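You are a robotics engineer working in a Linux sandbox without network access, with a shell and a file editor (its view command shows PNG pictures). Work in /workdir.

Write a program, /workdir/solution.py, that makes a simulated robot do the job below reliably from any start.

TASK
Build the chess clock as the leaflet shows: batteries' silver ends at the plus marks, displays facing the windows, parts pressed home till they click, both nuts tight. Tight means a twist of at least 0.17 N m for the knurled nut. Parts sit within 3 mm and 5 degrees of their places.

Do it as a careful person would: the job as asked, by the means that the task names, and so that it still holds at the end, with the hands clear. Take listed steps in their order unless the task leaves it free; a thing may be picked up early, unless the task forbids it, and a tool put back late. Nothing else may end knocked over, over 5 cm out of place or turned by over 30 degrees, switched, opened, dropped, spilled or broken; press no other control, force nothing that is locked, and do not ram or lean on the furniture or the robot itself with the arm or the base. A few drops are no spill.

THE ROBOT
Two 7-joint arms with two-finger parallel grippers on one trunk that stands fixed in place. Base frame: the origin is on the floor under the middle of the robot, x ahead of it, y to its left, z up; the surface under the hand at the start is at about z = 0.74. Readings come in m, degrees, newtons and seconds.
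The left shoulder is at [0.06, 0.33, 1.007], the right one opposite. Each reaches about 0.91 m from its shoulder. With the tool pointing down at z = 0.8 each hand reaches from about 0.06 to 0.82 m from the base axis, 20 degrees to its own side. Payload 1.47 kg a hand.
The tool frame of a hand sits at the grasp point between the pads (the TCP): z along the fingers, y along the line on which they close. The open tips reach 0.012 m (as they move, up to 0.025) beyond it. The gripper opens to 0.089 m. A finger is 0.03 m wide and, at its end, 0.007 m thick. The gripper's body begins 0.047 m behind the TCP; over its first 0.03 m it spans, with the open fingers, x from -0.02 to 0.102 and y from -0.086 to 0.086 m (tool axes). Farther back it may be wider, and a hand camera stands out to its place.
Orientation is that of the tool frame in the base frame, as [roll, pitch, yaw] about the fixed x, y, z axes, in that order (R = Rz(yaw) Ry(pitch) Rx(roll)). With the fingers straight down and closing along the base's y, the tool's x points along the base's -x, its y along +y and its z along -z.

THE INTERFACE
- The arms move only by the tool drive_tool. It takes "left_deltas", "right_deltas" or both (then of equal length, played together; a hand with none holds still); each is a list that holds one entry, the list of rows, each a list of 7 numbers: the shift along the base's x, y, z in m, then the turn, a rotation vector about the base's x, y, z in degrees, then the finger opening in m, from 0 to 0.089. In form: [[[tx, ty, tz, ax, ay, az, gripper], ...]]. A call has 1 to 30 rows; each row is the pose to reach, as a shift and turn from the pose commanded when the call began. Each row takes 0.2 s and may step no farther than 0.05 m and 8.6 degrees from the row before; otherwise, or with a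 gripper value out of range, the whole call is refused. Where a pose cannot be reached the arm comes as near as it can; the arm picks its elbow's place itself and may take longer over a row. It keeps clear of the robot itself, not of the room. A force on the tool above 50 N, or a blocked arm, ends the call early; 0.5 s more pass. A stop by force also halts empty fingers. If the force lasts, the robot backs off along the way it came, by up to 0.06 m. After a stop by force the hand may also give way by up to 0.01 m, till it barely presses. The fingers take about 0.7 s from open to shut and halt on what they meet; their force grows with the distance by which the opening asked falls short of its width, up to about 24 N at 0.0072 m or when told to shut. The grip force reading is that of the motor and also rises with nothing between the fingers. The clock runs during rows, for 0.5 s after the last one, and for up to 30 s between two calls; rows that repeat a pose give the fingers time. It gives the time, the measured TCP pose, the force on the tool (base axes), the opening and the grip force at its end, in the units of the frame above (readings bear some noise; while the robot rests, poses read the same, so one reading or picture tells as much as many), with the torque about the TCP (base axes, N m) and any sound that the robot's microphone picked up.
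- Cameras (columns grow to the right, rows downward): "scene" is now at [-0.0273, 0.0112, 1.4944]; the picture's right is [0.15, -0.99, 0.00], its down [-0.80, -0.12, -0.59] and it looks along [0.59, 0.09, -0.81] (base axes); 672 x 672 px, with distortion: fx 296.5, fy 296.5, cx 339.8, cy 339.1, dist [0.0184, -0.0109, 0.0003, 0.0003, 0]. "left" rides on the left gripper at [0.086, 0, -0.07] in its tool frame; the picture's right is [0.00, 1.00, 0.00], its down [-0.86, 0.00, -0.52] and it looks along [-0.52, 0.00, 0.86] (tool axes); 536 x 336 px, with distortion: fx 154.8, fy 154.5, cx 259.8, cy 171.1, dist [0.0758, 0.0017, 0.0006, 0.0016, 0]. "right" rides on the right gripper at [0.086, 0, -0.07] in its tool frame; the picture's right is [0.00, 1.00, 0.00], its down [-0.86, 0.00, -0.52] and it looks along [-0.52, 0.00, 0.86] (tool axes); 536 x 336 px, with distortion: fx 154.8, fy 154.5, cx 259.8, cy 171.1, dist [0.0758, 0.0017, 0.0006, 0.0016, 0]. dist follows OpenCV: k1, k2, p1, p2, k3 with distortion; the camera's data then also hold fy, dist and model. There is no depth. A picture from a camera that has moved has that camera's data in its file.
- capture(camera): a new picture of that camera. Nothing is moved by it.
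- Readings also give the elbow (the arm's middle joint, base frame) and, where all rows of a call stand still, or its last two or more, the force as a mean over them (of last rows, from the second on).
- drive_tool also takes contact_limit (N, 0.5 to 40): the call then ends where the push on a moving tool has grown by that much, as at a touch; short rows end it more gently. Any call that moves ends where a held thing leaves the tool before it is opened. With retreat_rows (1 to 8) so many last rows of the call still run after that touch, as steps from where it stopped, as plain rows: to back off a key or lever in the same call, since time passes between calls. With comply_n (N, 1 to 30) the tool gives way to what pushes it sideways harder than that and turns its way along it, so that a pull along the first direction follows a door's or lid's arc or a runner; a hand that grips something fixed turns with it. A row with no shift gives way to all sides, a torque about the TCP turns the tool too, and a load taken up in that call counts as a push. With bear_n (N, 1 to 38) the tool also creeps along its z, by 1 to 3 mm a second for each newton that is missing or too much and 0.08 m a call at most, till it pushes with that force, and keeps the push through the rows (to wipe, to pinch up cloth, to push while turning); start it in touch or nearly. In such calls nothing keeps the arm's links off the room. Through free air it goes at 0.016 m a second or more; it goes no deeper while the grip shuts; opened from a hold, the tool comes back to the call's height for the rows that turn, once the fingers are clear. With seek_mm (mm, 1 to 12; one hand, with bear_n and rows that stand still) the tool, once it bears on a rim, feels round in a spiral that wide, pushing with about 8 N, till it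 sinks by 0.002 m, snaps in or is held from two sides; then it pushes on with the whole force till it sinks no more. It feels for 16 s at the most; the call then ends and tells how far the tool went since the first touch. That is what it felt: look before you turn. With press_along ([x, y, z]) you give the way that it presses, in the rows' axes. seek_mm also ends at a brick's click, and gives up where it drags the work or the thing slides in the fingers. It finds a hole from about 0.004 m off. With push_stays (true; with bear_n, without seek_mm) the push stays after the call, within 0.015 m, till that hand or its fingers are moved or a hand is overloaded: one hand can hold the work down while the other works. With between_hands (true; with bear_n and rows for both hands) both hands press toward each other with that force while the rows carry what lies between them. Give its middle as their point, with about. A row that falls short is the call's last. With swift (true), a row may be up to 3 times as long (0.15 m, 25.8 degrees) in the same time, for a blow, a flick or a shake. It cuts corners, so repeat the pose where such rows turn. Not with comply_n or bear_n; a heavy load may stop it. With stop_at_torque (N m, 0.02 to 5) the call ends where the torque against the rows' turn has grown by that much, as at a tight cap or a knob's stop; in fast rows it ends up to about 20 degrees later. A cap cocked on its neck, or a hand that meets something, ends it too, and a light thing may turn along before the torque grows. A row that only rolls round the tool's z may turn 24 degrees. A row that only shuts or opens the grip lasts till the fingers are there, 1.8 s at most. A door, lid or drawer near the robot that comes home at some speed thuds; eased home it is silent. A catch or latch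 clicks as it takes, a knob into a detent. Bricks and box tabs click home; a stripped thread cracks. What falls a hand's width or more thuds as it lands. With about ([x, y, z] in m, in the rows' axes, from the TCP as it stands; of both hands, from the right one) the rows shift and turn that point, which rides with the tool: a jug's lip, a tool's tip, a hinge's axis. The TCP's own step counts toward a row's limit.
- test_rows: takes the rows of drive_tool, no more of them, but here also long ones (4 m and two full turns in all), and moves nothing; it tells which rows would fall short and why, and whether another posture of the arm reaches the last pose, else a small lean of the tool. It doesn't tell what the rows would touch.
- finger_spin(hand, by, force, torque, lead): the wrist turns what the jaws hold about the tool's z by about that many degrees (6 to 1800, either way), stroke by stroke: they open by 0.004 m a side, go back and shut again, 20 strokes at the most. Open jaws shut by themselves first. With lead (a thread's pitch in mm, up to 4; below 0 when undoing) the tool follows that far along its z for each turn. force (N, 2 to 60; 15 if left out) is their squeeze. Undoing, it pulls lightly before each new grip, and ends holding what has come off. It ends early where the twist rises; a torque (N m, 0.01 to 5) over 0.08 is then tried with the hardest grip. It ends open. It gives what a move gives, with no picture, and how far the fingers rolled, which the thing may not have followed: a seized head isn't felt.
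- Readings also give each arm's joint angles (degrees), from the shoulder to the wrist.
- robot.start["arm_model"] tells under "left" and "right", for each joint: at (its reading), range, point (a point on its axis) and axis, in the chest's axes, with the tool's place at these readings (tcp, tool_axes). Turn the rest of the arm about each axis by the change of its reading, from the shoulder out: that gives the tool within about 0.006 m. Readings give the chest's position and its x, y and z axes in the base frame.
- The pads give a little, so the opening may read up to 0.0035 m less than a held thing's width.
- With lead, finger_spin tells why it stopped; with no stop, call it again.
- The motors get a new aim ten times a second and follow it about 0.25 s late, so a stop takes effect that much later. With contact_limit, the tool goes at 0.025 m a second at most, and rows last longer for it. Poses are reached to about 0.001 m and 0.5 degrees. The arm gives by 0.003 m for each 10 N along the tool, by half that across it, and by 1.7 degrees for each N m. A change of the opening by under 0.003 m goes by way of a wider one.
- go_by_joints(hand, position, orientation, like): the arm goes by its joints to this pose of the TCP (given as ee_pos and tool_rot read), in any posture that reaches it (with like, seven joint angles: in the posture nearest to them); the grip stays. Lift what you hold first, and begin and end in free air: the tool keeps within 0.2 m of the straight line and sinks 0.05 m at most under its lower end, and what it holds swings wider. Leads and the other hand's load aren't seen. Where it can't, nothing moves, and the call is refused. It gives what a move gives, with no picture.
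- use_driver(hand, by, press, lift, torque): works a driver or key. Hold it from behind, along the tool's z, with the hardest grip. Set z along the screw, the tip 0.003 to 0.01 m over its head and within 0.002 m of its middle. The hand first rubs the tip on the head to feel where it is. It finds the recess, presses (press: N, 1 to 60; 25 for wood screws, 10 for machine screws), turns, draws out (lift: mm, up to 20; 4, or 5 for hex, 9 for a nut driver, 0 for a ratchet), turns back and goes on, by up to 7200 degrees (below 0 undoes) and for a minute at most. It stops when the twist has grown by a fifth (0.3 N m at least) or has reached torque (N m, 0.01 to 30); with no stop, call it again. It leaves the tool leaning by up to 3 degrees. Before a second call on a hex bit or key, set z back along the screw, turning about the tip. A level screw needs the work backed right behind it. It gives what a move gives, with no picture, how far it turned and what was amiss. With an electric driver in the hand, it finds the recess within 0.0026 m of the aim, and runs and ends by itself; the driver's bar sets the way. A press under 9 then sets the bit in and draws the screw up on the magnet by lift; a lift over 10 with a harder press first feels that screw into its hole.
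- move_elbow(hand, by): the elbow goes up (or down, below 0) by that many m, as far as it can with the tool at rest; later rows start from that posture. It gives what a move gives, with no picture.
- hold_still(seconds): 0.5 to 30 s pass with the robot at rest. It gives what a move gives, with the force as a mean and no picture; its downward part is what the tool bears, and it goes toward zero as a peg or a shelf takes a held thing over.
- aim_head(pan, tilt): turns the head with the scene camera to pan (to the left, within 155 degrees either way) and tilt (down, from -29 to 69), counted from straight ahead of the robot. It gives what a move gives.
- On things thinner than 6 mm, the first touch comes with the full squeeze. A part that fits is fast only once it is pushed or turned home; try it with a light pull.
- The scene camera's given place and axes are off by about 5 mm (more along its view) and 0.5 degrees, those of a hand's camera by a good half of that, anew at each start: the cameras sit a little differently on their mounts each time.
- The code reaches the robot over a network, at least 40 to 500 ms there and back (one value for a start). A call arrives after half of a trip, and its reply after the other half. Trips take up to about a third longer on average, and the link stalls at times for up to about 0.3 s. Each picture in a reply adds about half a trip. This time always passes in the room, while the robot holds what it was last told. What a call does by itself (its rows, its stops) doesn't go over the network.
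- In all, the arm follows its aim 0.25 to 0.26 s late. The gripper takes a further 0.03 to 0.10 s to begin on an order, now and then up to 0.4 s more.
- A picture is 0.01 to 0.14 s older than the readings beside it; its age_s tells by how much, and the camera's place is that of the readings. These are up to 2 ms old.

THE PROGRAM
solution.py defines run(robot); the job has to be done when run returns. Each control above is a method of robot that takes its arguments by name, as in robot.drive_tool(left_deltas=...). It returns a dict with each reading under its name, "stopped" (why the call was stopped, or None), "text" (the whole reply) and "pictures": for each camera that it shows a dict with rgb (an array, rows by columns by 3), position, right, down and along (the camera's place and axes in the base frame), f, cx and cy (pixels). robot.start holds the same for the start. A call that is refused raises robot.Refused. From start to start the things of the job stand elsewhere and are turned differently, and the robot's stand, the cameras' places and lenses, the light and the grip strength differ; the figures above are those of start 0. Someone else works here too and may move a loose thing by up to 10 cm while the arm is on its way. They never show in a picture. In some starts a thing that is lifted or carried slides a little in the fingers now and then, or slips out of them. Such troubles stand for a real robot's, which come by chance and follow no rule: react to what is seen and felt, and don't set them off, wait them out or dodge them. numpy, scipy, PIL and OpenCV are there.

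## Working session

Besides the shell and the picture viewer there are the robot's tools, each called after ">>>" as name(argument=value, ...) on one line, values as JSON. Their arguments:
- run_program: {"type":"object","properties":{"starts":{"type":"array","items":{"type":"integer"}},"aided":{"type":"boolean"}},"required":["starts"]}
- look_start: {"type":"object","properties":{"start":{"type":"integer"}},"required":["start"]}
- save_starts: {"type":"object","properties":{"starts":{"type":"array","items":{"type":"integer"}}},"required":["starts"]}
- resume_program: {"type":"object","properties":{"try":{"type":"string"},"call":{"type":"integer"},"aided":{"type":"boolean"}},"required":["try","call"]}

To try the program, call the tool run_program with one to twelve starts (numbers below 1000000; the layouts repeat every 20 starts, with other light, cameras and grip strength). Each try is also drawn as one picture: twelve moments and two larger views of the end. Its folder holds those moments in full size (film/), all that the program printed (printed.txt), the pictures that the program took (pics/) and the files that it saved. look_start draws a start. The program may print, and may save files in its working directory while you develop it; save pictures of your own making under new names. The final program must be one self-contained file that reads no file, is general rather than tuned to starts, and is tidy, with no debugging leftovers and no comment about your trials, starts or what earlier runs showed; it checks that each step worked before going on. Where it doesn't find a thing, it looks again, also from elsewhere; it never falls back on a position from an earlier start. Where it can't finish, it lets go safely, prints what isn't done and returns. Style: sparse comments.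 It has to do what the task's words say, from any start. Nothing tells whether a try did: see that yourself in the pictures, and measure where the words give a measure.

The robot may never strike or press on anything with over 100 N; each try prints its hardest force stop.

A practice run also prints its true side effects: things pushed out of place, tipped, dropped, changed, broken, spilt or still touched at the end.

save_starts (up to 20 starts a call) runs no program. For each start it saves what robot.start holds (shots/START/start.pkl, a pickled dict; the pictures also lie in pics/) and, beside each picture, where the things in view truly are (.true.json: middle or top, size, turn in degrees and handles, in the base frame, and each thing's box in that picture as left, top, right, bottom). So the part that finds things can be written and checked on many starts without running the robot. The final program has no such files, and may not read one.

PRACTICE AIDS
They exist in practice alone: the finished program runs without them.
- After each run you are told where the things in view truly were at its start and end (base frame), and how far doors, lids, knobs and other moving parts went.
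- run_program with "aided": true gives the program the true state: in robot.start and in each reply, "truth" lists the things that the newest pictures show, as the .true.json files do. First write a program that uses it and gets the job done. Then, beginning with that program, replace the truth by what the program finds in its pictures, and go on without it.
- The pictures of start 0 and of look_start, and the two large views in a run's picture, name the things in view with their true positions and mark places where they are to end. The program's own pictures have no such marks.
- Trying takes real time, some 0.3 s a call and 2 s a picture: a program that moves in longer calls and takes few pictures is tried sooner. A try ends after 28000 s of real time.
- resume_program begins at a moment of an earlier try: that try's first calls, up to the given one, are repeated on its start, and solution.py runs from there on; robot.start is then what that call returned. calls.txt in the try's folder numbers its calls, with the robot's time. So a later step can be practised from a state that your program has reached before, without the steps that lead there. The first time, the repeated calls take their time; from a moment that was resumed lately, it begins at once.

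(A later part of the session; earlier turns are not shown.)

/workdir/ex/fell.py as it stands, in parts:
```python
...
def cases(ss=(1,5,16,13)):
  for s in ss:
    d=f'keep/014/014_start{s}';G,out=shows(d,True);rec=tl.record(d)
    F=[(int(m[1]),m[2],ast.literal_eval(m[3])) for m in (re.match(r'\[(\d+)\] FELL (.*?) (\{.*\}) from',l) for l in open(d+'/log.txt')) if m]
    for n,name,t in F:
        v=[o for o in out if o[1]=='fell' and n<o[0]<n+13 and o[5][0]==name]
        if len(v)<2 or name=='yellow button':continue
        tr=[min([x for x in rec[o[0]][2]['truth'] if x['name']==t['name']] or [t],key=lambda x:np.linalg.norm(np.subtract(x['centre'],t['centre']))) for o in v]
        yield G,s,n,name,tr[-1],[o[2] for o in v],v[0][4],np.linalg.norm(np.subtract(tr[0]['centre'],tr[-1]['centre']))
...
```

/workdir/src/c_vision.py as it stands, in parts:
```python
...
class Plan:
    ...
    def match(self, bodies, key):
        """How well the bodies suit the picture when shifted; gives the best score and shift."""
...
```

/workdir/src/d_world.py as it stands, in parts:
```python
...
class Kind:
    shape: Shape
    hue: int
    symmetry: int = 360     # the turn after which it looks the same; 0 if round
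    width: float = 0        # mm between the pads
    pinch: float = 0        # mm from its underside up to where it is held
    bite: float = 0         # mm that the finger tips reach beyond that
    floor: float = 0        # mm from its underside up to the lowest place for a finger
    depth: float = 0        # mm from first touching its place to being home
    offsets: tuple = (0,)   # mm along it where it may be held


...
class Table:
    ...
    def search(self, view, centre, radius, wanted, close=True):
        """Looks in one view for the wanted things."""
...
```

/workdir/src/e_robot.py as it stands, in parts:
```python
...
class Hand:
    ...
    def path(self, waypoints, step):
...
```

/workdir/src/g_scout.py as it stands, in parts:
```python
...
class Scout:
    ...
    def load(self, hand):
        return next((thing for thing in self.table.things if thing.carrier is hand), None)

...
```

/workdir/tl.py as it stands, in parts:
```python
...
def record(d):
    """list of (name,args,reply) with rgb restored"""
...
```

```bash
cd /workdir; cat > ex/tab.py <<'E'
"""per insertion table: python3 ex/tab.py RUN regex"""
import sys,re,glob
for d in sorted(glob.glob(f'keep/{sys.argv[1]}/*'),key=lambda s:int(s.split('start')[1])):
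    s=d.split('start')[1];cur=None
    for l in open(d+'/log.txt'):
        m=re.match(r'\s*\[(\d+)\]\s+(.*)',l)
        if not m:continue
        n,l=m[1],m[2]
        if m:=re.match(r"PLAN (.*?) ([\d.]+) \('(.).*\[(.*)\]\), '(.*)'",l):
            p=[float(x) for x in m[4].split(',')];name=m[1];plan=f"{m[3]} c{m[2]} lean{(p[4]**2+p[5]**2)**.5:.0f} x{m[5].split()[0]}"
        elif m:=re.match(r'onward (\w+) (\S+)',l):cur=f'{s:>3} [{n}] {name[:7]:7} {plan} on{m[2]}';ev=''
        elif cur and (m:=re.match(r'hold .* ([\d.]+) \d+ \[.*true-est (.*)',l)):ev=f' h{m[1]} e{m[2]}'
        elif cur and 'first touch' in l:ev+=' went'+str([round(float(x)*1e3,1) for x in re.search(r'first touch: \[(.*?)\]',l)[1].split(',')])+' SNAP'*('snap' in l)
        elif cur and 'snap' in l:ev+=' LATESNAP'
        elif cur and (m:=re.match(r'(rests|push|wiggle|touch) (\S+ \S+ \S+)',l)):ev+=f' {m[1][0]}({" ".join(f"{float(x):.1f}" for x in m[2].split())})'
        elif cur and re.match('DONE|TROUBLE|SETDOWN|HANDOVER',l):
            o=cur+ev+' '+(l[:4] if l[0]!='T' else 'TROUBLE'+l[-12:])
            if re.search(sys.argv[2],o):print(re.sub(' +',' ',o).replace('[ ','['))
            cur=None
E
python3 ex/tab.py 016 'timer|buzzer|display' | sort -k3,3 -s
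```

```text
 1 [90] buzzer r c2.6 lean0 x0.00 on2.9 TROUBLE the fingers
 1 [136] buzzer r c21.82 lean15 x-13.04 oninf HAND
 1 [144] buzzer r c21.82 lean15 x-13.04 oninf HAND
 1 [167] buzzer r c21.82 lean15 x-13.04 on7.0 h0.96 e[0.1 0.1 0.3] went[0.0, -0.2, -0.7] SNAP DONE
 2 [84] buzzer l c4.39 lean8 x-8.74 on1.7 h0.9 e[0.4 0.1 0.2] went[-0.2, 0.0, -0.7] SNAP DONE
 4 [76] buzzer r c2.72 lean0 x0.00 on11.5 TROUBLE the fingers
 4 [134] buzzer r c38.13 lean30 x2.42 oninf SETD
 4 [160] buzzer r c15.81 lean0 x4.23 oninf HAND
 4 [173] buzzer r c15.81 lean0 x4.23 oninf HAND
 4 [185] buzzer r c15.81 lean0 x4.23 oninf SETD
 4 [221] buzzer r c15.78 lean0 x4.62 oninf HAND
 4 [234] buzzer r c15.78 lean0 x4.62 oninf SETD
 4 [261] buzzer r c16.41 lean0 x6.76 oninf HAND
 4 [272] buzzer r c16.41 lean0 x6.76 oninf SETD
 4 [299] buzzer r c15.79 lean0 x4.45 oninf HAND
 4 [312] buzzer r c15.79 lean0 x4.45 oninf SETD
 4 [347] buzzer r c18.46 lean0 x-10.32 oninf HAND
 7 [77] buzzer r c4.36 lean8 x-8.74 on2.4 h0.74 e[0.9 -0.1 0.3] went[-0.6, -0.8, -4.4] SNAP DONE
 8 [83] buzzer r c2.57 lean0 x0.00 on1.8 h0.99 e[0.1 0.3 -0.3] went[0.1, 0.0, -0.8] SNAP DONE
 9 [82] buzzer l c2.79 lean0 x0.00 on2.8 TROUBLE the fingers
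 9 [116] buzzer l c3.08 lean0 x0.00 on2.5 h0.84 e[0.4 -0.5 0.4] went[0.1, 0.1, -0.7] SNAP DONE
 12 [88] buzzer r c2.66 lean0 x0.00 on10.0 h0.93 e[-0.6 0.5 -0.1] went[-0.3, -0.1, -0.7] SNAP DONE
 13 [97] buzzer l c2.72 lean0 x0.00 on2.3 h0.84 e[-0.2 -0.2 0.1] went[-0.1, 0.0, -0.9] SNAP DONE
 1 [607] display l c1.82 lean0 x0.00 on0.8 TROUBLE the fingers
 1 [704] display l c1.8 lean0 x0.00 on0.7 TROUBLE the fingers
 2 [163] display l c1.91 lean0 x0.00 on1.1 h1.0 e[0.8 -0.9 -0. ] went[-2.2, 0.1, -5.1] SNAP DONE
 2 [179] display l c1.87 lean0 x0.00 on0.8 h1.0 e[0.2 -0.5 -0.2] went[0.2, 0.5, -4.9] SNAP DONE
 4 [784] display l c1.82 lean0 x0.00 on0.7 TROUBLE the fingers
 4 [810] display l c8.46 lean24 x-20.70 on0.5 h0.91 e[0.5 0.7 -0.3] went[0.3, -0.3, -4.8] SNAP DONE
 4 [826] display l c1.83 lean0 x0.00 on0.9 TROUBLE the fingers
 4 [853] display r c20.23 lean20 x-0.92 oninf HAND
 4 [866] display r c20.23 lean20 x-0.92 on0.8 h0.98 e[-0.1 -0.1 0.1] went[0.1, 0.6, -3.3] SNAP DONE
 7 [389] display l c1.89 lean0 x0.00 on0.8 h1.0 e[1.5 0.3 -0.6] went[0.1, 0.6, -4.6] SNAP DONE
 7 [414] display l c1.86 lean0 x0.00 on0.9 h0.99 e[1. -0.3 -0.7] went[0.0, 1.1, -4.9] SNAP DONE
 8 [194] display l c1.83 lean0 x0.00 on0.9 h0.75 e[-0.2 -0.5 -0.2] went[-0.1, 0.8, -5.1] SNAP DONE
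 8 [213] display l c1.78 lean0 x0.00 on1.0 h0.85 e[-0.1 -0.7 -0.5] went[-0.1, 0.6, -4.8] SNAP DONE
 9 [192] display l c1.94 lean0 x0.00 on1.0 h0.77 e[0.2 0.1 2.6] went[-0.5, 0.0, -3.7] SNAP DONE
 9 [208] display l c1.94 lean0 x0.00 on0.9 h1.0 e[1.4 -0.8 -0.8] went[-1.4, 1.4, -5.4] SNAP DONE
 13 [189] display l c1.93 lean0 x0.00 on0.9 h0.97 e[0.9 0.4 -0.6] went[0.4, 1.0, -4.7] SNAP DONE
 13 [204] display l c1.93 lean0 x0.00 on0.9 h0.93 e[1.1 0.4 -0.9] went[-0.1, 0.9, -5.3] SNAP DONE
 1 [192] timer r c3.45 lean0 x6.50 on2.4 TROUBLE the fingers
 2 [111] timer r c4.68 lean0 x-6.50 on2.7 h0.62 e[0.6 -0.2 -0.4] went[0.0, -0.8, -3.9] SNAP DONE
 4 [374] timer l c5.23 lean0 x-6.50 on2.4 TROUBLE the fingers
 4 [402] timer r c6.37 lean0 x6.50 on2.3 h0.71 e[-0.4 -1. 0.5] went[0.0, 0.3, -4.2] SNAP DONE
 7 [92] timer r c3.47 lean0 x6.50 on2.5 h0.66 e[0.5 -0.5 -0.8] went[-0.2, -0.3, -3.8] SNAP DONE
 8 [102] timer r c3.67 lean0 x6.50 on2.3 TROUBLE the fingers
 8 [138] timer r c7.35 lean9 x-14.69 on2.8 h0.78 e[0.2 -0. 0.4] went[0.1, -0.3, -3.4] SNAP DONE
 9 [138] timer r c3.62 lean0 x6.50 on2.4 h0.65 e[0.1 0.5 -0.3] went[-0.1, -0.1, -4.2] SNAP DONE
 12 [107] timer r c10.41 lean12 x14.69 on2.3 h0.55 e[0.2 0.4 0.3] went[-3.2, -3.0, -4.9] p(1.4 -2.1 0.8) TROUBLEt click home
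 12 [126] timer r c10.41 lean12 x14.69 on6.3 h0.55 e[-0.4 0.4 0.9] went[-4.1, -3.7, -3.0] p(2.1 -4.0 1.8) TROUBLEt click home
 12 [146] timer r c10.41 lean12 x14.69 oninf SETD
 12 [169] timer r c3.5 lean0 x6.50 on2.4 h0.71 e[0.7 0.5 -0.2] went[0.1, -0.5, -4.5] SNAP DONE
 13 [119] timer r c3.54 lean0 x6.50 on2.3 h0.6 e[-0.8 -0.7 0.9] went[-0.2, -0.6, -4.8] SNAP DONE
```

```bash
cd /workdir; python3 ex/tab.py 016 'battery' | grep -v "the fingers"; python3 ex/tab.py 016 '^ *(2|7|8|9|13) .*(window|long|short|top)' | sort -k3,3 -s
```

```text
 1 [389] battery l c19.48 lean0 x-30.97 on7.7 h0.94 e[0.2 0.5 -0.9] went[-0.2, -0.2, -27.9] p(0.8 1.1 9.4) TROUBLEt click home
 1 [406] battery l c19.48 lean0 x-30.97 on7.8 h0.73 e[0.6 -0.4 0.6] went[-0.1, 7.2, 0.4] p(-5.5 -0.6 9.6) TROUBLEt click home
 1 [424] battery l c19.48 lean0 x-30.97 on7.7 h0.8 e[0.4 -0.2 -0.1] went[-4.5, 2.1, 0.1] TROUBLEt click home
 1 [431] battery l c19.48 lean0 x-30.97 on4.2 SETD
 1 [456] battery r c7.24 lean16 x-8.93 on2.8 h0.81 e[0.5 0.1 -1.1] went[-0.4, -0.2, -4.3] SNAP DONE
 1 [514] battery l c8.03 lean0 x14.81 on3.0 h0.79 e[1.1 -0.5 -0.3] went[-2.1, 2.9, -1.0] p(-2.4 -2.0 5.3) TROUBLEt click home
 1 [531] battery l c8.03 lean0 x14.81 on2.9 h0.8 e[0.1 0.1 0.1] went[-2.8, 3.2, -0.1] p(-3.2 -2.7 5.6) TROUBLEt click home
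 1 [548] battery l c8.03 lean0 x14.81 on2.9 h0.7 e[0.4 0.2 -0.2] went[-1.1, 3.2, 0.0] p(-3.3 -1.2 5.3) TROUBLEt click home
 1 [555] battery l c8.03 lean0 x14.81 on3.0 SETD
 1 [582] battery r c7.25 lean16 x8.93 on3.6 h0.89 e[0.2 -0.1 -0.3] went[-0.4, -0.1, -4.1] SNAP DONE
 2 [129] battery l c7.41 lean16 x-8.93 on4.2 h0.61 e[0.2 0.3 -0.1] went[-0.1, 0.1, -4.6] SNAP DONE
 2 [146] battery l c7.55 lean16 x8.93 on4.2 h0.87 e[0.9 0.5 -0.7] went[-0.2, -0.1, -4.9] SNAP DONE
 4 [470] battery r c10.19 lean0 x15.66 on5.6 h0.55 e[0.1 -0.7 -0.8] went[-0.8, -4.6, 0.0] p(5.0 0.1 5.4) TROUBLEt click home
 4 [487] battery r c10.19 lean0 x15.66 on3.5 h0.47 e[0. -0.1 -0.7] went[0.1, -3.4, 0.1] p(4.0 1.1 5.8) TROUBLEt click home
 4 [504] battery r c10.19 lean0 x15.66 on4.4 h0.43 e[0.2 -1.3 0.1] went[-0.2, -4.4, 0.0] p(5.0 0.2 5.7) TROUBLEt click home
 4 [511] battery r c10.19 lean0 x15.66 on4.4 SETD
 4 [672] battery r c7.19 lean16 x-8.93 on5.6 h0.56 e[0.5 -0.3 -0.3] went[-1.3, -2.0, -7.8] LATESNAP p(1.0 -0.2 0.0) DONE
 4 [719] battery l c30.35 lean8 x7.97 on19.2 h0.91 e[1.1 -0.1 -0.4] went[-1.4, 0.0, -6.5] p(-0.2 -0.0 2.4) TROUBLEt click home
 4 [738] battery l c30.35 lean8 x7.97 on25.9 SETD
 4 [763] battery r c7.28 lean16 x8.93 on6.6 h0.82 e[0.7 -1. -0.3] went[-0.2, 0.0, -4.8] SNAP DONE
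 7 [130] battery r c7.33 lean16 x-8.93 on4.1 h0.93 e[0.4 -0.4 -0.4] went[-0.4, -0.1, -4.8] SNAP DONE
 7 [149] battery l c21.68 lean0 x0.00 on19.1 h0.55 e[-1.1 -0.5 -0.1] went[-7.6, -2.2, -3.0] p(2.3 -7.0 3.5) TROUBLEt click home
 7 [168] battery l c21.68 lean0 x0.00 on13.1 h0.55 e[-0.1 0. -0.5] went[-3.0, 6.8, -1.6] p(-6.8 -2.9 2.8) TROUBLEt click home
 7 [186] battery l c21.68 lean0 x0.00 on13.6 h0.54 e[-0.4 -0.6 -0.4] went[-3.2, -0.2, 0.1] TROUBLEt click home
 7 [193] battery l c21.68 lean0 x0.00 on13.6 SETD
 7 [220] battery r c7.28 lean16 x8.93 on4.0 h0.95 e[1. -0.5 -1.4] went[-0.8, -2.0, -8.7] p(0.1 0.5 1.6) TROUBLEt click home
 7 [238] battery r c7.28 lean16 x8.93 on2.8 h0.45 e[0.6 0.6 -3. ] went[-5.6, -3.2, -3.6] p(3.1 -3.6 0.7) TROUBLEt click home
 7 [255] battery r c7.28 lean16 x8.93 on2.8 h0.36 e[1.1 0.9 -3.4] went[-5.8, -3.1, -3.6] p(3.0 -4.4 -1.0) TROUBLEt click home
 7 [263] battery r c7.28 lean16 x8.93 on2.8 SETD
 7 [285] battery r c7.23 lean16 x8.93 on2.5 h0.91 e[0.2 -0.3 -0.4] went[-0.6, -1.1, -7.8] p(-0.5 0.8 2.5) TROUBLEt click home
 7 [303] battery r c7.23 lean16 x8.93 on39.5 SETD
 7 [330] battery r c7.23 lean16 x8.93 on2.6 h0.89 e[0.6 -0.4 -0.7] went[-0.1, -1.6, -5.5] p(-0.1 1.1 2.7) TROUBLEt click home
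 7 [347] battery r c7.23 lean16 x8.93 on31.0 SETD
 7 [369] battery r c7.23 lean16 x8.93 on2.9 h0.94 e[0.5 -0.2 -1. ] went[-0.3, 0.0, -4.4] SNAP DONE
 8 [157] battery l c8.87 lean16 x8.93 on3.6 h0.83 e[0.6 -0.2 -0.1] went[-0.3, 0.1, -4.5] SNAP DONE
 8 [178] battery l c7.33 lean16 x-8.93 on7.1 h0.58 e[0.4 0.5 -0.6] went[-0.2, 0.1, -4.7] SNAP DONE
 9 [157] battery l c7.33 lean16 x8.93 on4.2 h0.84 e[1. -0.6 0.2] went[-0.6, 0.1, -4.6] SNAP DONE
 9 [174] battery l c7.49 lean16 x8.93 on3.9 h0.83 e[0.4 -0.3 -1.1] went[0.1, 0.0, -4.4] SNAP DONE
 12 [193] battery l c20.15 lean0 x0.00 on21.8 h0.52 e[0.8 -0.2 -0.9] went[0.1, -0.2, -8.2] p(0.6 0.9 3.7) TROUBLEt click home
 12 [213] battery l c20.15 lean0 x0.00 on17.0 h0.69 e[0.6 -0.1 -0.9] went[0.0, 0.8, -5.3] p(0.7 0.6 2.8) TROUBLEt click home
 12 [230] battery l c20.15 lean0 x0.00 on14.0 h0.68 e[0.9 0.5 -1.4] went[2.4, 6.7, -5.5] p(-4.5 3.2 2.9) TROUBLEt click home
 12 [257] battery l c12.38 lean0 x-33.66 on3.8 h0.8 e[1. -0.7 -0.5] went[1.7, 0.6, -29.6] p(0.6 3.1 9.2) TROUBLEt click home
 12 [274] battery l c12.38 lean0 x-33.66 on2.7 h0.95 e[1.3 -0.4 -1.4] went[-1.3, -0.8, -29.8] p(-1.0 -0.9 7.3) TROUBLEt click home
 12 [291] battery l c12.38 lean0 x-33.66 on3.9 h0.9 e[1.1 -0.2 -0.6] went[-3.4, 2.5, -2.3] p(-2.0 -4.6 3.9) TROUBLEt click home
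 12 [298] battery l c12.38 lean0 x-33.66 oninf SETD
 13 [145] battery l c7.35 lean16 x8.93 on3.6 h0.91 e[0.6 0.8 -0.3] went[-0.4, 0.0, -4.7] SNAP DONE
 13 [164] battery l c7.32 lean16 x-8.93 on5.9 h0.68 e[0.9 0.1 -0.1] went[-0.1, 0.3, -4.4] SNAP DONE
 2 [194] long pa l c3.98 lean8 x26.77 on0.0 h0.98 e[1. 0. 0.6] p(-0.3 -0.3 0.1) DONE
 7 [432] long pa l c2.5 lean0 x-40.00 on0.0 h0.71 e[0.7 0.9 -0.2] r(0.2 0.8 50.0) p(0.0 0.1 -0.1) DONE
 8 [228] long pa l c2.49 lean0 x-40.00 on0.0 h1.0 e[-0.2 -0.5 -0.5] p(0.1 -0.3 -0.0) DONE
 9 [229] long pa l c2.59 lean0 x-40.00 on0.0 h0.8 e[-0.2 0.5 0.7] r(0.3 0.5 49.1) p(-0.5 0.3 0.0) DONE
 13 [221] long pa l c5.67 lean6 x40.00 on0.0 h0.94 e[-0. 0.3 0.2] r(-0.1 -0.5 48.9) p(-0.1 -0.6 -0.2) DONE
 2 [242] short p l c1.21 lean0 x0.00 on0.0 h0.84 e[0.8 0.3 0.2] r(-1.0 -0.4 49.5) p(-0.7 -0.1 -0.1) DONE
 2 [263] short p l c1.19 lean0 x0.00 on0.0 h0.79 e[-1.2 -0.1 0.2] r(-1.1 -0.1 50.0) p(-1.7 0.6 -0.1) DONE
 7 [482] short p l c1.08 lean0 x0.00 on0.0 h0.88 e[-0.1 -0. 0.4] r(-0.2 0.1 49.0) p(0.0 0.2 -0.2) DONE
 7 [503] short p l c1.09 lean0 x0.00 on0.0 h0.88 e[-0.3 0.1 0. ] r(0.2 -0.1 50.1) p(-0.5 0.7 -0.0) DONE
 8 [271] short p l c1.1 lean0 x0.00 on0.0 h1.0 e[-0.1 -0.9 -0.2] p(-0.6 0.4 0.0) DONE
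 8 [292] short p l c1.06 lean0 x0.00 on0.0 h0.82 e[0.8 -0.7 0.1] p(-0.8 0.9 -0.0) DONE
 13 [270] short p l c1.22 lean0 x0.00 on0.0 h0.93 e[-0.1 -0.2 0.2] p(-0.3 -0.3 -0.1) DONE
 13 [293] short p l c1.22 lean0 x0.00 on0.0 h0.97 e[0.1 -0.6 -0. ] p(-0.4 0.0 0.1) DONE
 2 [306] top pan r c2.01 lean0 x0.00 on1.1 h0.95 e[0.5 -0.7 0. ] p(-0.6 0.5 0.1) DONE
 7 [528] top pan r c2.06 lean0 x0.00 on1.1 h0.9 e[-0.6 -0.9 -0.3] p(-0.5 1.2 -0.1) DONE
 8 [318] top pan r c1.84 lean0 x0.00 on0.7 h0.92 e[0.7 -0.1 -0.1] p(-0.6 1.0 0.5) DONE
 13 [323] top pan r c7.63 lean17 x-10.58 on0.6 h0.81 e[0.2 0.6 -0.3] p(-0.1 -0.1 -0.4) DONE
 2 [219] window l c4.17 lean0 x-24.00 on2.1 h1.0 e[-0.2 -0.6 -0.1] p(-1.0 -0.0 -0.2) DONE
 7 [457] window l c4.04 lean0 x-24.00 on2.0 h0.9 e[0.8 0.5 0.2] p(-0.8 0.3 0.1) DONE
 8 [247] window l c4.03 lean0 x-24.00 on2.2 h0.97 e[-0.6 -0.6 0. ] p(-0.7 0.6 -0.2) DONE
 9 [260] window l c4.12 lean0 x-24.00 on2.4 h0.88 e[-0.4 0.2 -0.1] r(1.0 -0.7 49.5) r(1.1 -0.7 46.9) r(1.2 -1.2 42.0) r(-0.2 -0.1 38.8) r(-0.3 0.1 34.4) r(-0.7 -0.6 31.2) r(-0.8 -0.2 28.1) TROUBLEid not enter
 9 [292] window l c4.12 lean0 x-24.00 oninf SETD
 9 [294] window l c4.12 lean0 x-24.00 oninf SETD
 9 [296] window l c4.12 lean0 x-24.00 oninf SETD
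 9 [298] window l c4.12 lean0 x-24.00 oninf SETD
 9 [300] window l c4.12 lean0 x-24.00 oninf SETD
 9 [302] window l c4.12 lean0 x-24.00 oninf SETD
 9 [304] window l c4.12 lean0 x-24.00 oninf SETD
 9 [306] window l c4.12 lean0 x-24.00 oninf SETD
 9 [308] window l c4.12 lean0 x-24.00 oninf SETD
 9 [310] window l c4.12 lean0 x-24.00 oninf SETD
 9 [312] window l c4.12 lean0 x-24.00 oninf SETD
 9 [314] window l c4.12 lean0 x-24.00 oninf SETD
 9 [316] window l c4.12 lean0 x-24.00 oninf SETD
 9 [318] window l c4.12 lean0 x-24.00 oninf SETD
 9 [320] window l c4.12 lean0 x-24.00 oninf SETD
 9 [322] window l c4.12 lean0 x-24.00 oninf SETD
 9 [324] window l c4.12 lean0 x-24.00 oninf SETD
 9 [326] window l c4.12 lean0 x-24.00 oninf SETD
 13 [245] window l c4.19 lean0 x-24.00 on2.0 h0.79 e[-1. -0. -0.3] p(0.7 -0.2 -0.1) DONE
```

```bash
cd /workdir; OMP_NUM_THREADS=1 python3 ex/shows.py keep/016/016_start12 '(hold|shown):timer' 100 175 5 300
```

```text
(no output)
```

View /workdir/v/a.png

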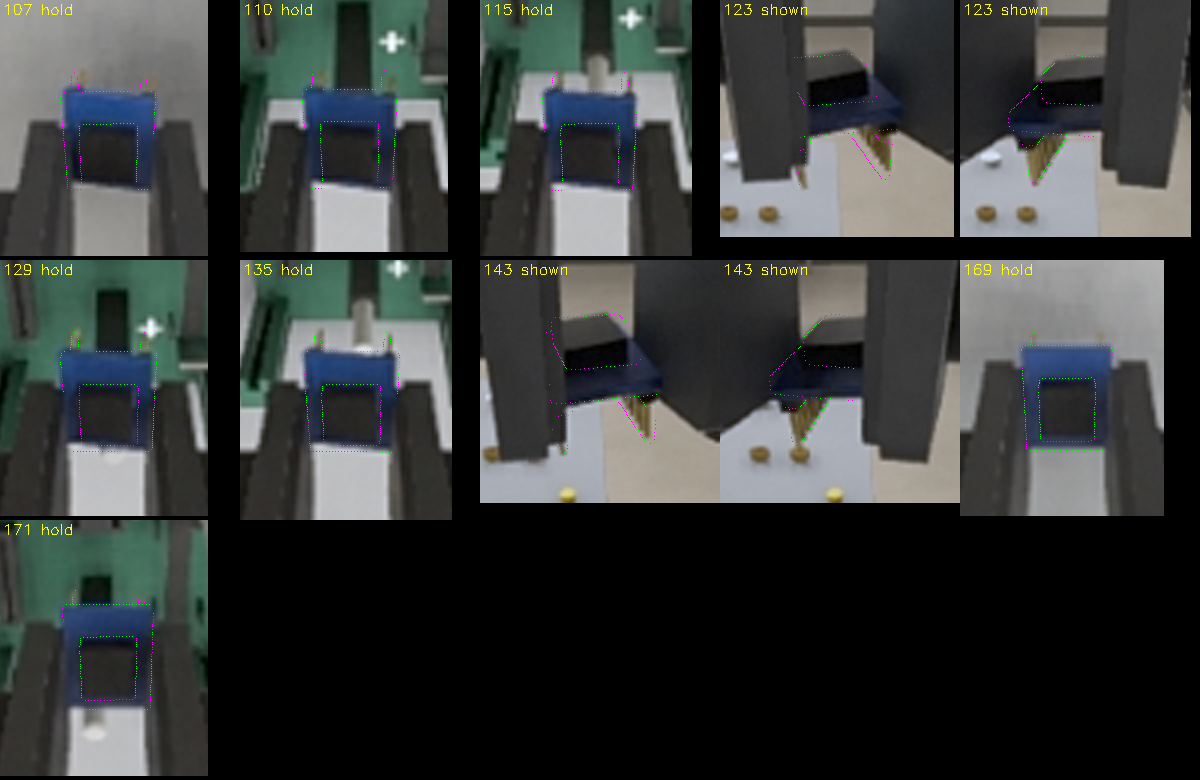

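```bash
cd /workdir; X="go_by" ./sl 016 9 244 292 200 | grep -v "^The"; grep "settled" keep/016/016_start9/log.txt | awk '/\[26[0-5]\]/'; OMP_NUM_THREADS=1 python3 ex/shows.py keep/016/016_start9 '(hold|shown|rack|board)' 252 292 3 520
```

```text
[244] track board 0.88 1324 0.05 0.10 -0.08
[244] verify long panel 1.0 48 0.7
[244] DONE long panel board 632.82 51.19 740.01 0.00 0.00 -0.06 true-est [ 0.2 -0.2 -0. ]
[244] PLAN window panel 4.12 ('left', 0.02, ([ 0.66, 0.29, 0.81, 261.42, -0. , 0. ]), '-24.00 0.00 66.05 -0.00 -180.00 -0.00') 
[247] track rack 0.78 769 -0.73 -0.28 0.02
[257] between True 0.7 553 0.83 0.13 -0.17
[258] gripped window panel 0.0038 [ 0.2576 -0.9055 -0.4537] [-0.8, 0.0, -0.5]
[260] hold window panel 0.92 100 [-0.5 -0.3 0. ] [ 0.04 -0.01 0.12] true-est [-1. 0.4 -0.3]
[260] onward True 2.4 False
[263] track board 0.8 1348 0.39 0.03 -0.19
[263] hold window panel 0.88 104 [-0.4 0. -0. ] [0. 0. 0.13] true-est [-0.4 0.2 -0.1]
 [265] l {cl: 2.5} F[0.1, 0.0, -0.2] w0.0038 r7: CONTACT
[265] rests 1.02 -0.72 49.52 -0.14 -0.31 -0.11 
 [267] l {cl: 2.5} F[0.3, -0.1, -0.3] w0.0038 r5: CONTACT
[267] rests 1.11 -0.70 46.88 -0.24 -0.21 0.19 
[270] rests 1.21 -1.22 41.98 -0.44 -0.21 -0.01 [0.13, -1.13, 1.7]
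 [272] l {cl: 2.5} F[0.3, -0.1, 0.1] w0.0038 r7: CONTACT
[272] rests -0.20 -0.15 38.78 -0.24 -0.21 0.09 
[275] rests -0.26 0.12 34.41 -0.44 -0.51 0.09 [0.09, -1.49, 1.82]
 [277] l {cl: 2.5} F[-0.5, 0.0, -0.4] w0.0038 r5: CONTACT
[277] rests -0.67 -0.57 31.17 -0.34 -0.41 0.09 
 [279] l {cl: 2.5} F[0.4, -0.1, 0.8] w0.0038 r6: CONTACT
[279] rests -0.76 -0.22 28.11 -0.14 -0.51 -0.31 
[280] TROUBLE window panel it did not enter
[282] hold window panel 0.76 134 [-0.1 0.2 0. ] [ 0.02 -0.01 0.2 ] true-est [-4.3 0.5 -6. ]
[289] shown 0.68 492 9.55 -0.62 7.12 -0.10 -13.44 0.46 true-est [-0.7 0.8 0.5]
[292] onward False inf False
[292] SETDOWN window panel [ 0.5389 -0.4374 0.74 ] 0.0
[264]   settled 0 [-0.4 -0.2 -0.7] [ 0.21 -0.15 -0.11]
```

View /workdir/v/a.png

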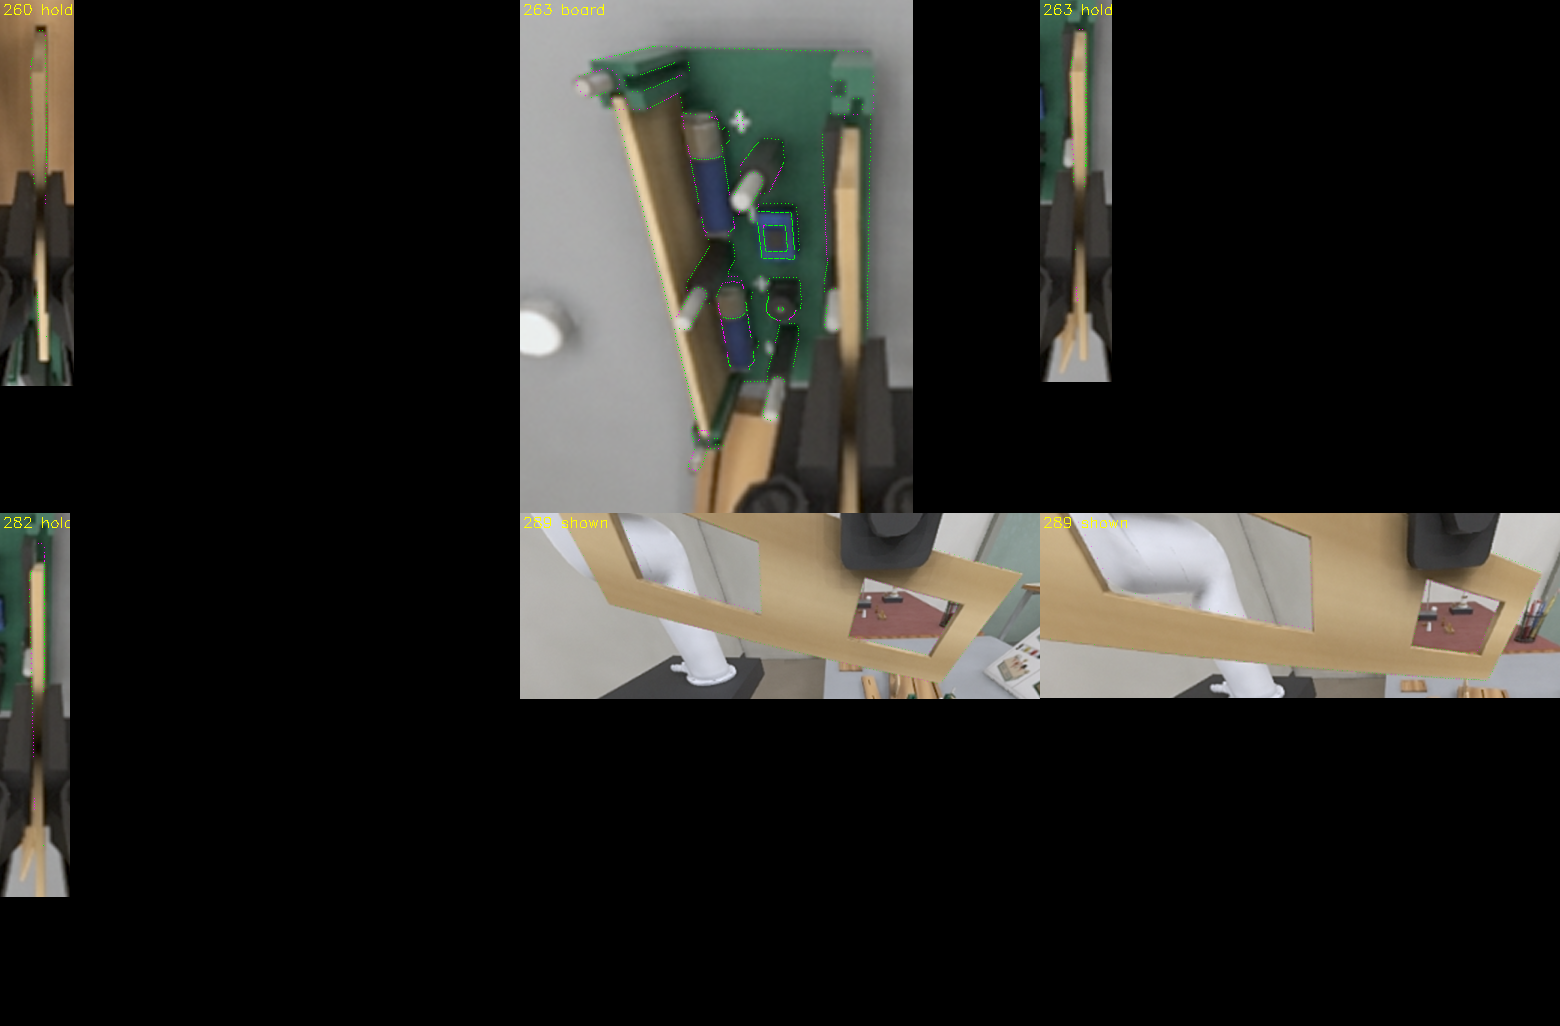

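```bash
cd /workdir; for s in 1 4; do echo "== $s"; grep -h "DROP\|TROUBLE\|FOUND\|HANDOVER\|SETDOWN\|Stopped\|DEFEAT\|Error\|taken\|DONE\|shown" keep/016/016_start$s/log.txt | grep -v "battery" | sed 's/  */ /g; s/board .*true/true/; s/\(\.[0-9][0-9]\)[0-9]\{5,\}/\1/' | cut -c1-140 | awk -F'[][]' '$2<380 || $2>600'; done
```

```text
== 1
[87] shown 0.87 149 -0.62 1.24 0.76 0.18 -0.49 73.94 true-est [-0.2 -0.3 -0.2]
[91] DROP buzzer 0.3
[93] TROUBLE buzzer it has left the fingers
[105] FOUND buzzer [ 0.3762 -0.036 0.747 ] 86 true-est [-0.2 0. 1. ]
[115] TROUBLE buzzer the fingers did not close on it
[124] FOUND buzzer [0.405 0.0272 0.7472] 90 true-est [-0. -0.2 0.8]
[136] HANDOVER buzzer -5.01 [ 0.45 -0.03 1. 52.13 45. -0. ] [ 0.45 0.01 1.02 309.08 -30. 0. ]
[141] shown 1.0 73 0.32 -1.79 1.38 -5.65 11.39 72.18 true-est [-0.1 -0.7 0.4]
[141] TROUBLE buzzer drive_tool was refused: row 1 steps farther than a row can; nothing moved
[144] HANDOVER buzzer -3.24 [ 0.45 -0.02 0.99 51.85 65. -0. ] [ 0.45 0. 1.03 156.24 -4.42 10.55]
[149] shown 0.91 127 1.51 0.10 -0.04 -1.41 -5.63 16.52 true-est [-0.5 0.3 -0.2]
[151] taken 0.0149 -0.08 0.06 0.27 0.23 0.09 0.20 [0.0, 0.1, 0.2]
[164] shown 0.8 162 -0.54 0.34 0.56 3.43 0.58 88.90 true-est [-0. 0.3 0.5]
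[175] DONE buzzer true-est [-0.6 -0.2 1.1]
[193] DROP timer 0.6
[195] TROUBLE timer it has left the fingers
[323] DEFEAT timer it is nowhere to be seen
[608] DROP display 0.1
[610] TROUBLE display it has left the fingers
[692] DEFEAT display it is nowhere to be seen
[705] DROP display 0.1
[707] TROUBLE display it has left the fingers
[818] DEFEAT display it is nowhere to be seen
== 4
[71] shown 0.8 148 -0.25 1.18 0.60 -0.12 0.79 35.89 true-est [-1. 0.4 0.8]
[77] DROP buzzer 0.6
[79] TROUBLE buzzer it has left the fingers
[91] FOUND buzzer [0.471 0.1028 0.7473] 138 true-est [ 1. -0.8 0.7]
[104] TROUBLE buzzer the fingers did not close on it
[120] FOUND buzzer [0.4784 0.1052 0.7472] 90 true-est [-0.4 -0.2 -0.2]
[134] SETDOWN buzzer [ 0.3676 -0.2118 0.7397] 60.00
[149] FOUND buzzer [ 0.3609 -0.2131 0.7474] 140 true-est [1.1 1.1 0.6]
[160] HANDOVER buzzer -5.08 [ 0.45 -0.02 1.01 231.55 45. -0. ] [ 0.45 0.03 1. 217.75 -94.59 0. ]
[164] shown 0.4 119 0.28 -0.55 3.57 -4.37 -5.00 61.59 true-est [ 4.5 0. -2.6]
[167] taken 0.0 0.68 -2.58 3.79 0.38 -0.05 -0.03 [2.4, 3.5, 0.5]
[173] HANDOVER buzzer -4.47 [ 0.44 -0.02 1. 201.55 65. -0. ] [ 0.46 0.03 1. 243.75 -81.37 25.5 ]
[177] shown 0.56 108 -1.03 1.42 0.18 -7.12 2.28 64.38 true-est [ 6.7 -0.6 -5. ]
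[179] taken 0.0001 -0.30 0.76 2.37 0.26 0.09 0.08 [1.3, 1.9, -1.1]
[185] SETDOWN buzzer [ 0.3676 -0.2118 0.7397] 152.57
[210] FOUND buzzer [ 0.3744 -0.2072 0.7477] 145 true-est [0.6 0.2 0.3]
[221] HANDOVER buzzer -4.51 [ 0.45 -0.02 1. 201.28 65. -0. ] [ 0.46 0.03 1. 227.8 -80.86 24.08]
[225] shown 0.46 119 5.42 -0.58 -2.03 -1.47 8.46 64.84 true-est [-3.2 0. 5.7]
[230] taken 0.0 -1.39 2.76 5.53 0.43 0.19 -0.23 [0.9, 0.4, -0.1]
[234] SETDOWN buzzer [ 0.3673 -0.1158 0.7397] 139.04
[247] FOUND buzzer [ 0.3651 -0.1229 0.7481] 161 true-est [ 1.9 -0.1 -0.1]
[261] HANDOVER buzzer -4.72 [ 0.44 -0.02 1. 141.07 90. -0. ] [ 0.46 0.03 1. 288.24 -85.1 29.29]
[265] shown 0.66 99 -3.37 0.81 1.65 4.21 -5.30 39.92 true-est [ 5. 0.7 -3. ]
[268] taken 0.0 0.11 -0.18 1.81 0.12 -0.14 -0.07 [1.5, 1.8, -0.8]
[272] SETDOWN buzzer [ 0.3673 -0.1158 0.7397] 163.51
[288] FOUND buzzer [ 0.3669 -0.1091 0.7477] 143 true-est [1.1 0.1 0.3]
[299] HANDOVER buzzer -4.46 [ 0.45 -0.02 1. 231.69 65. -0. ] [ 0.45 0.03 1.01 217.8 -77.87 0. ]
[303] shown 0.48 124 -0.53 0.80 -0.57 2.25 -7.69 66.84 true-est [ 3.3 0.3 -0.6]
[308] taken 0.0002 0.01 5.08 5.11 0.04 0.09 0.50 [-2.2, 6.0, -0.7]
[312] SETDOWN buzzer [ 0.3673 -0.1158 0.7397] 147.32
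[338] FOUND buzzer [ 0.3703 -0.1137 0.7472] 90 true-est [-0.3 -0.3 -0.2]
[347] HANDOVER buzzer -5.34 [ 0.45 -0.03 1. 52.29 45. -0. ] [ 0.45 0.02 1.02 308.75 -45. 0. ]
[352] shown 1.0 54 0.41 0.38 1.36 2.08 -0.45 -0.01 true-est [0.9 0.3 0.4]
[355] taken 0.0148 0.19 0.52 0.28 -0.19 0.05 0.20 [-0.3, 0.0, 0.0]
[358] DEFEAT buzzer too many attempts have failed
[358] SETDOWN buzzer [ 0.3673 -0.1958 0.7397] 0.0
[376] DROP timer 1.0
[378] TROUBLE timer it has left the fingers
[733] shown 0.4 122 1.88 0.94 -0.50 0.00 0.71 0.11 true-est [-1.4 1.2 -0.8]
[785] DROP display 1.0
[787] TROUBLE display it has left the fingers
[797] FOUND display [0.518 0.1335 0.7681] 24 true-est [-0. -0.5 -0.1]
[818] DONE display true-est [ 0.1 -0.6 0.3]
[827] DROP display 1.0
[829] TROUBLE display it has left the fingers
[839] FOUND display [0.4767 0.0654 0.7527] 89 true-est [-0.7 -0.4 -0.7]
[853] HANDOVER display -5.64 [ 0.45 -0.02 1.02 231.29 -0. -0. ] [ 0.45 0.03 1. 217.64 -89.21 0.36]
[857] shown 0.9 566 0.10 0.51 0.04 0.45 0.14 -0.12 true-est [-0. -0.8 -0. ]
[861] taken 0.0073 -0.40 -0.03 0.13 -0.06 0.03 0.03 [-0.2, -0.6, 0.3]
[876] DONE display true-est [-0.4 0.5 1.3]
```

```bash
cd /workdir; ./sl 016 1 610 650 160 | grep "resolve\|trace\|LOST" | head -20; python3 - <<'E'
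import sys;sys.path[:0]=['/workdir'];import pickle
def recs(d):
    f=open(d+'/record.pkl','rb');out=[]
    try:
        while True:out.append(pickle.load(f))
    except EOFError:return out
r=recs('keep/016/016_start4')
for n in (91,120,149,210,247,288,338):print(n,[(t['centre'],t['tilt']) for t in r[n][2]['truth'] if 'buzz' in t['name']])
E
./sl 016 4 149 149; ./sl 016 4 210 210;OMP_NUM_THREADS=1 python3 ex/shows.py keep/016/016_start4 'fell' 85 290 6 260; cp v/a.png v/b.png;  OMP_NUM_THREADS=1 python3 ex/shows.py keep/016/016_start1 'fell' 610 640 6 260
```

```text
[610] LOST display [0.3607 0.0622 0.8584]
[620] resolve 0.03 1.99 0.64 534 -0.26 [0.3731 0.061 0.7451] 83 true-est [20.9 -2. -2.1]
[620] resolve 0.03 2.0 0.38 1349 -0.13 [0.3728 0.0603 0.7452] 83 true-est [21.2 -1.3 -2.2]
[620] resolve 0 2.09 0.51 1034 0.06 [0.3726 0.0609 0.7427] 84 true-est [21.4 -1.9 0.3]
[628] trace 0.12 [0.3957 0.0663 0.7477] true-est [-1.7 -7.3 -4.7]
[636] resolve 0.03 1.92 0.35 972 -0.02 [0.3734 0.0668 0.7446] 89 true-est [20.6 -7.8 -1.6]
[636] resolve 0 1.97 0.51 636 0.09 [0.3657 0.0676 0.7418] 91 true-est [28.3 -8.6 1.2]
[636] resolve 0 2.02 0.38 1324 -0.17 [0.3725 0.0675 0.7466] 61 true-est [21.5 -8.5 -3.6]
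[640] trace 0.08 [0.4114 0.0267 0.7477] true-est [-17.4 32.3 -4.7]
[642] trace 0.03 [0.4274 0.0947 0.7477] true-est [-33.4 -35.7 -4.7]
[647] trace 0.05 [ 0.4987 -0.1424 0.7477] true-est [-104.7 201.4 -4.7]
[650] trace 0.08 [0.45 0.1595 0.7477] true-est [-87. -0.5 14.3]
91 [([0.472, 0.102, 0.748], 90)]
120 [([0.478, 0.105, 0.747], 90)]
149 [([0.362, -0.212, 0.748], 90)]
210 [([0.375, -0.207, 0.748], 90)]
247 [([0.367, -0.123, 0.748], 90)]
288 [([0.368, -0.109, 0.748], 90)]
338 [([0.37, -0.114, 0.747], 90)]
[149] resolve 0 2.22 0.67 394 0.57 [ 0.3609 -0.2132 0.7474] 141 true-est [1.1 1.2 0.6]
[149] resolve 0 2.23 0.67 389 0.57 [ 0.3609 -0.2131 0.7475] 142 true-est [1.1 1.1 0.5]
[149] resolve 0 2.24 0.68 400 0.57 [ 0.3609 -0.2131 0.7474] 140 true-est [1.1 1.1 0.6]
[149] FOUND buzzer [ 0.3609 -0.2131 0.7474] 140 true-est [1.1 1.1 0.6]
[149] PLAN buzzer 15.81 ('right', np.float64(0.026987834972573545), ([ 0.36, -0.22, 0.77, 216.66, -0. , -0. ]), '4.23 0.00 13.57 0.00 40.41 0.00') 
[210] resolve 0 2.2 0.62 383 0.57 [ 0.3744 -0.2071 0.7477] 145 true-est [0.6 0.1 0.3]
[210] resolve 0 2.2 0.62 388 0.57 [ 0.3744 -0.2072 0.7477] 146 true-est [0.6 0.2 0.3]
[210] resolve 0 2.21 0.63 388 0.57 [ 0.3744 -0.2072 0.7477] 145 true-est [0.6 0.2 0.3]
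[210] FOUND buzzer [ 0.3744 -0.2072 0.7477] 145 true-est [0.6 0.2 0.3]
[210] PLAN buzzer 15.78 ('right', np.float64(0.026987834972573545), ([ 0.37, -0.21, 0.77, 216.62, 0. , -0. ]), '4.62 0.00 13.25 0.00 34.62 0.00') 
```

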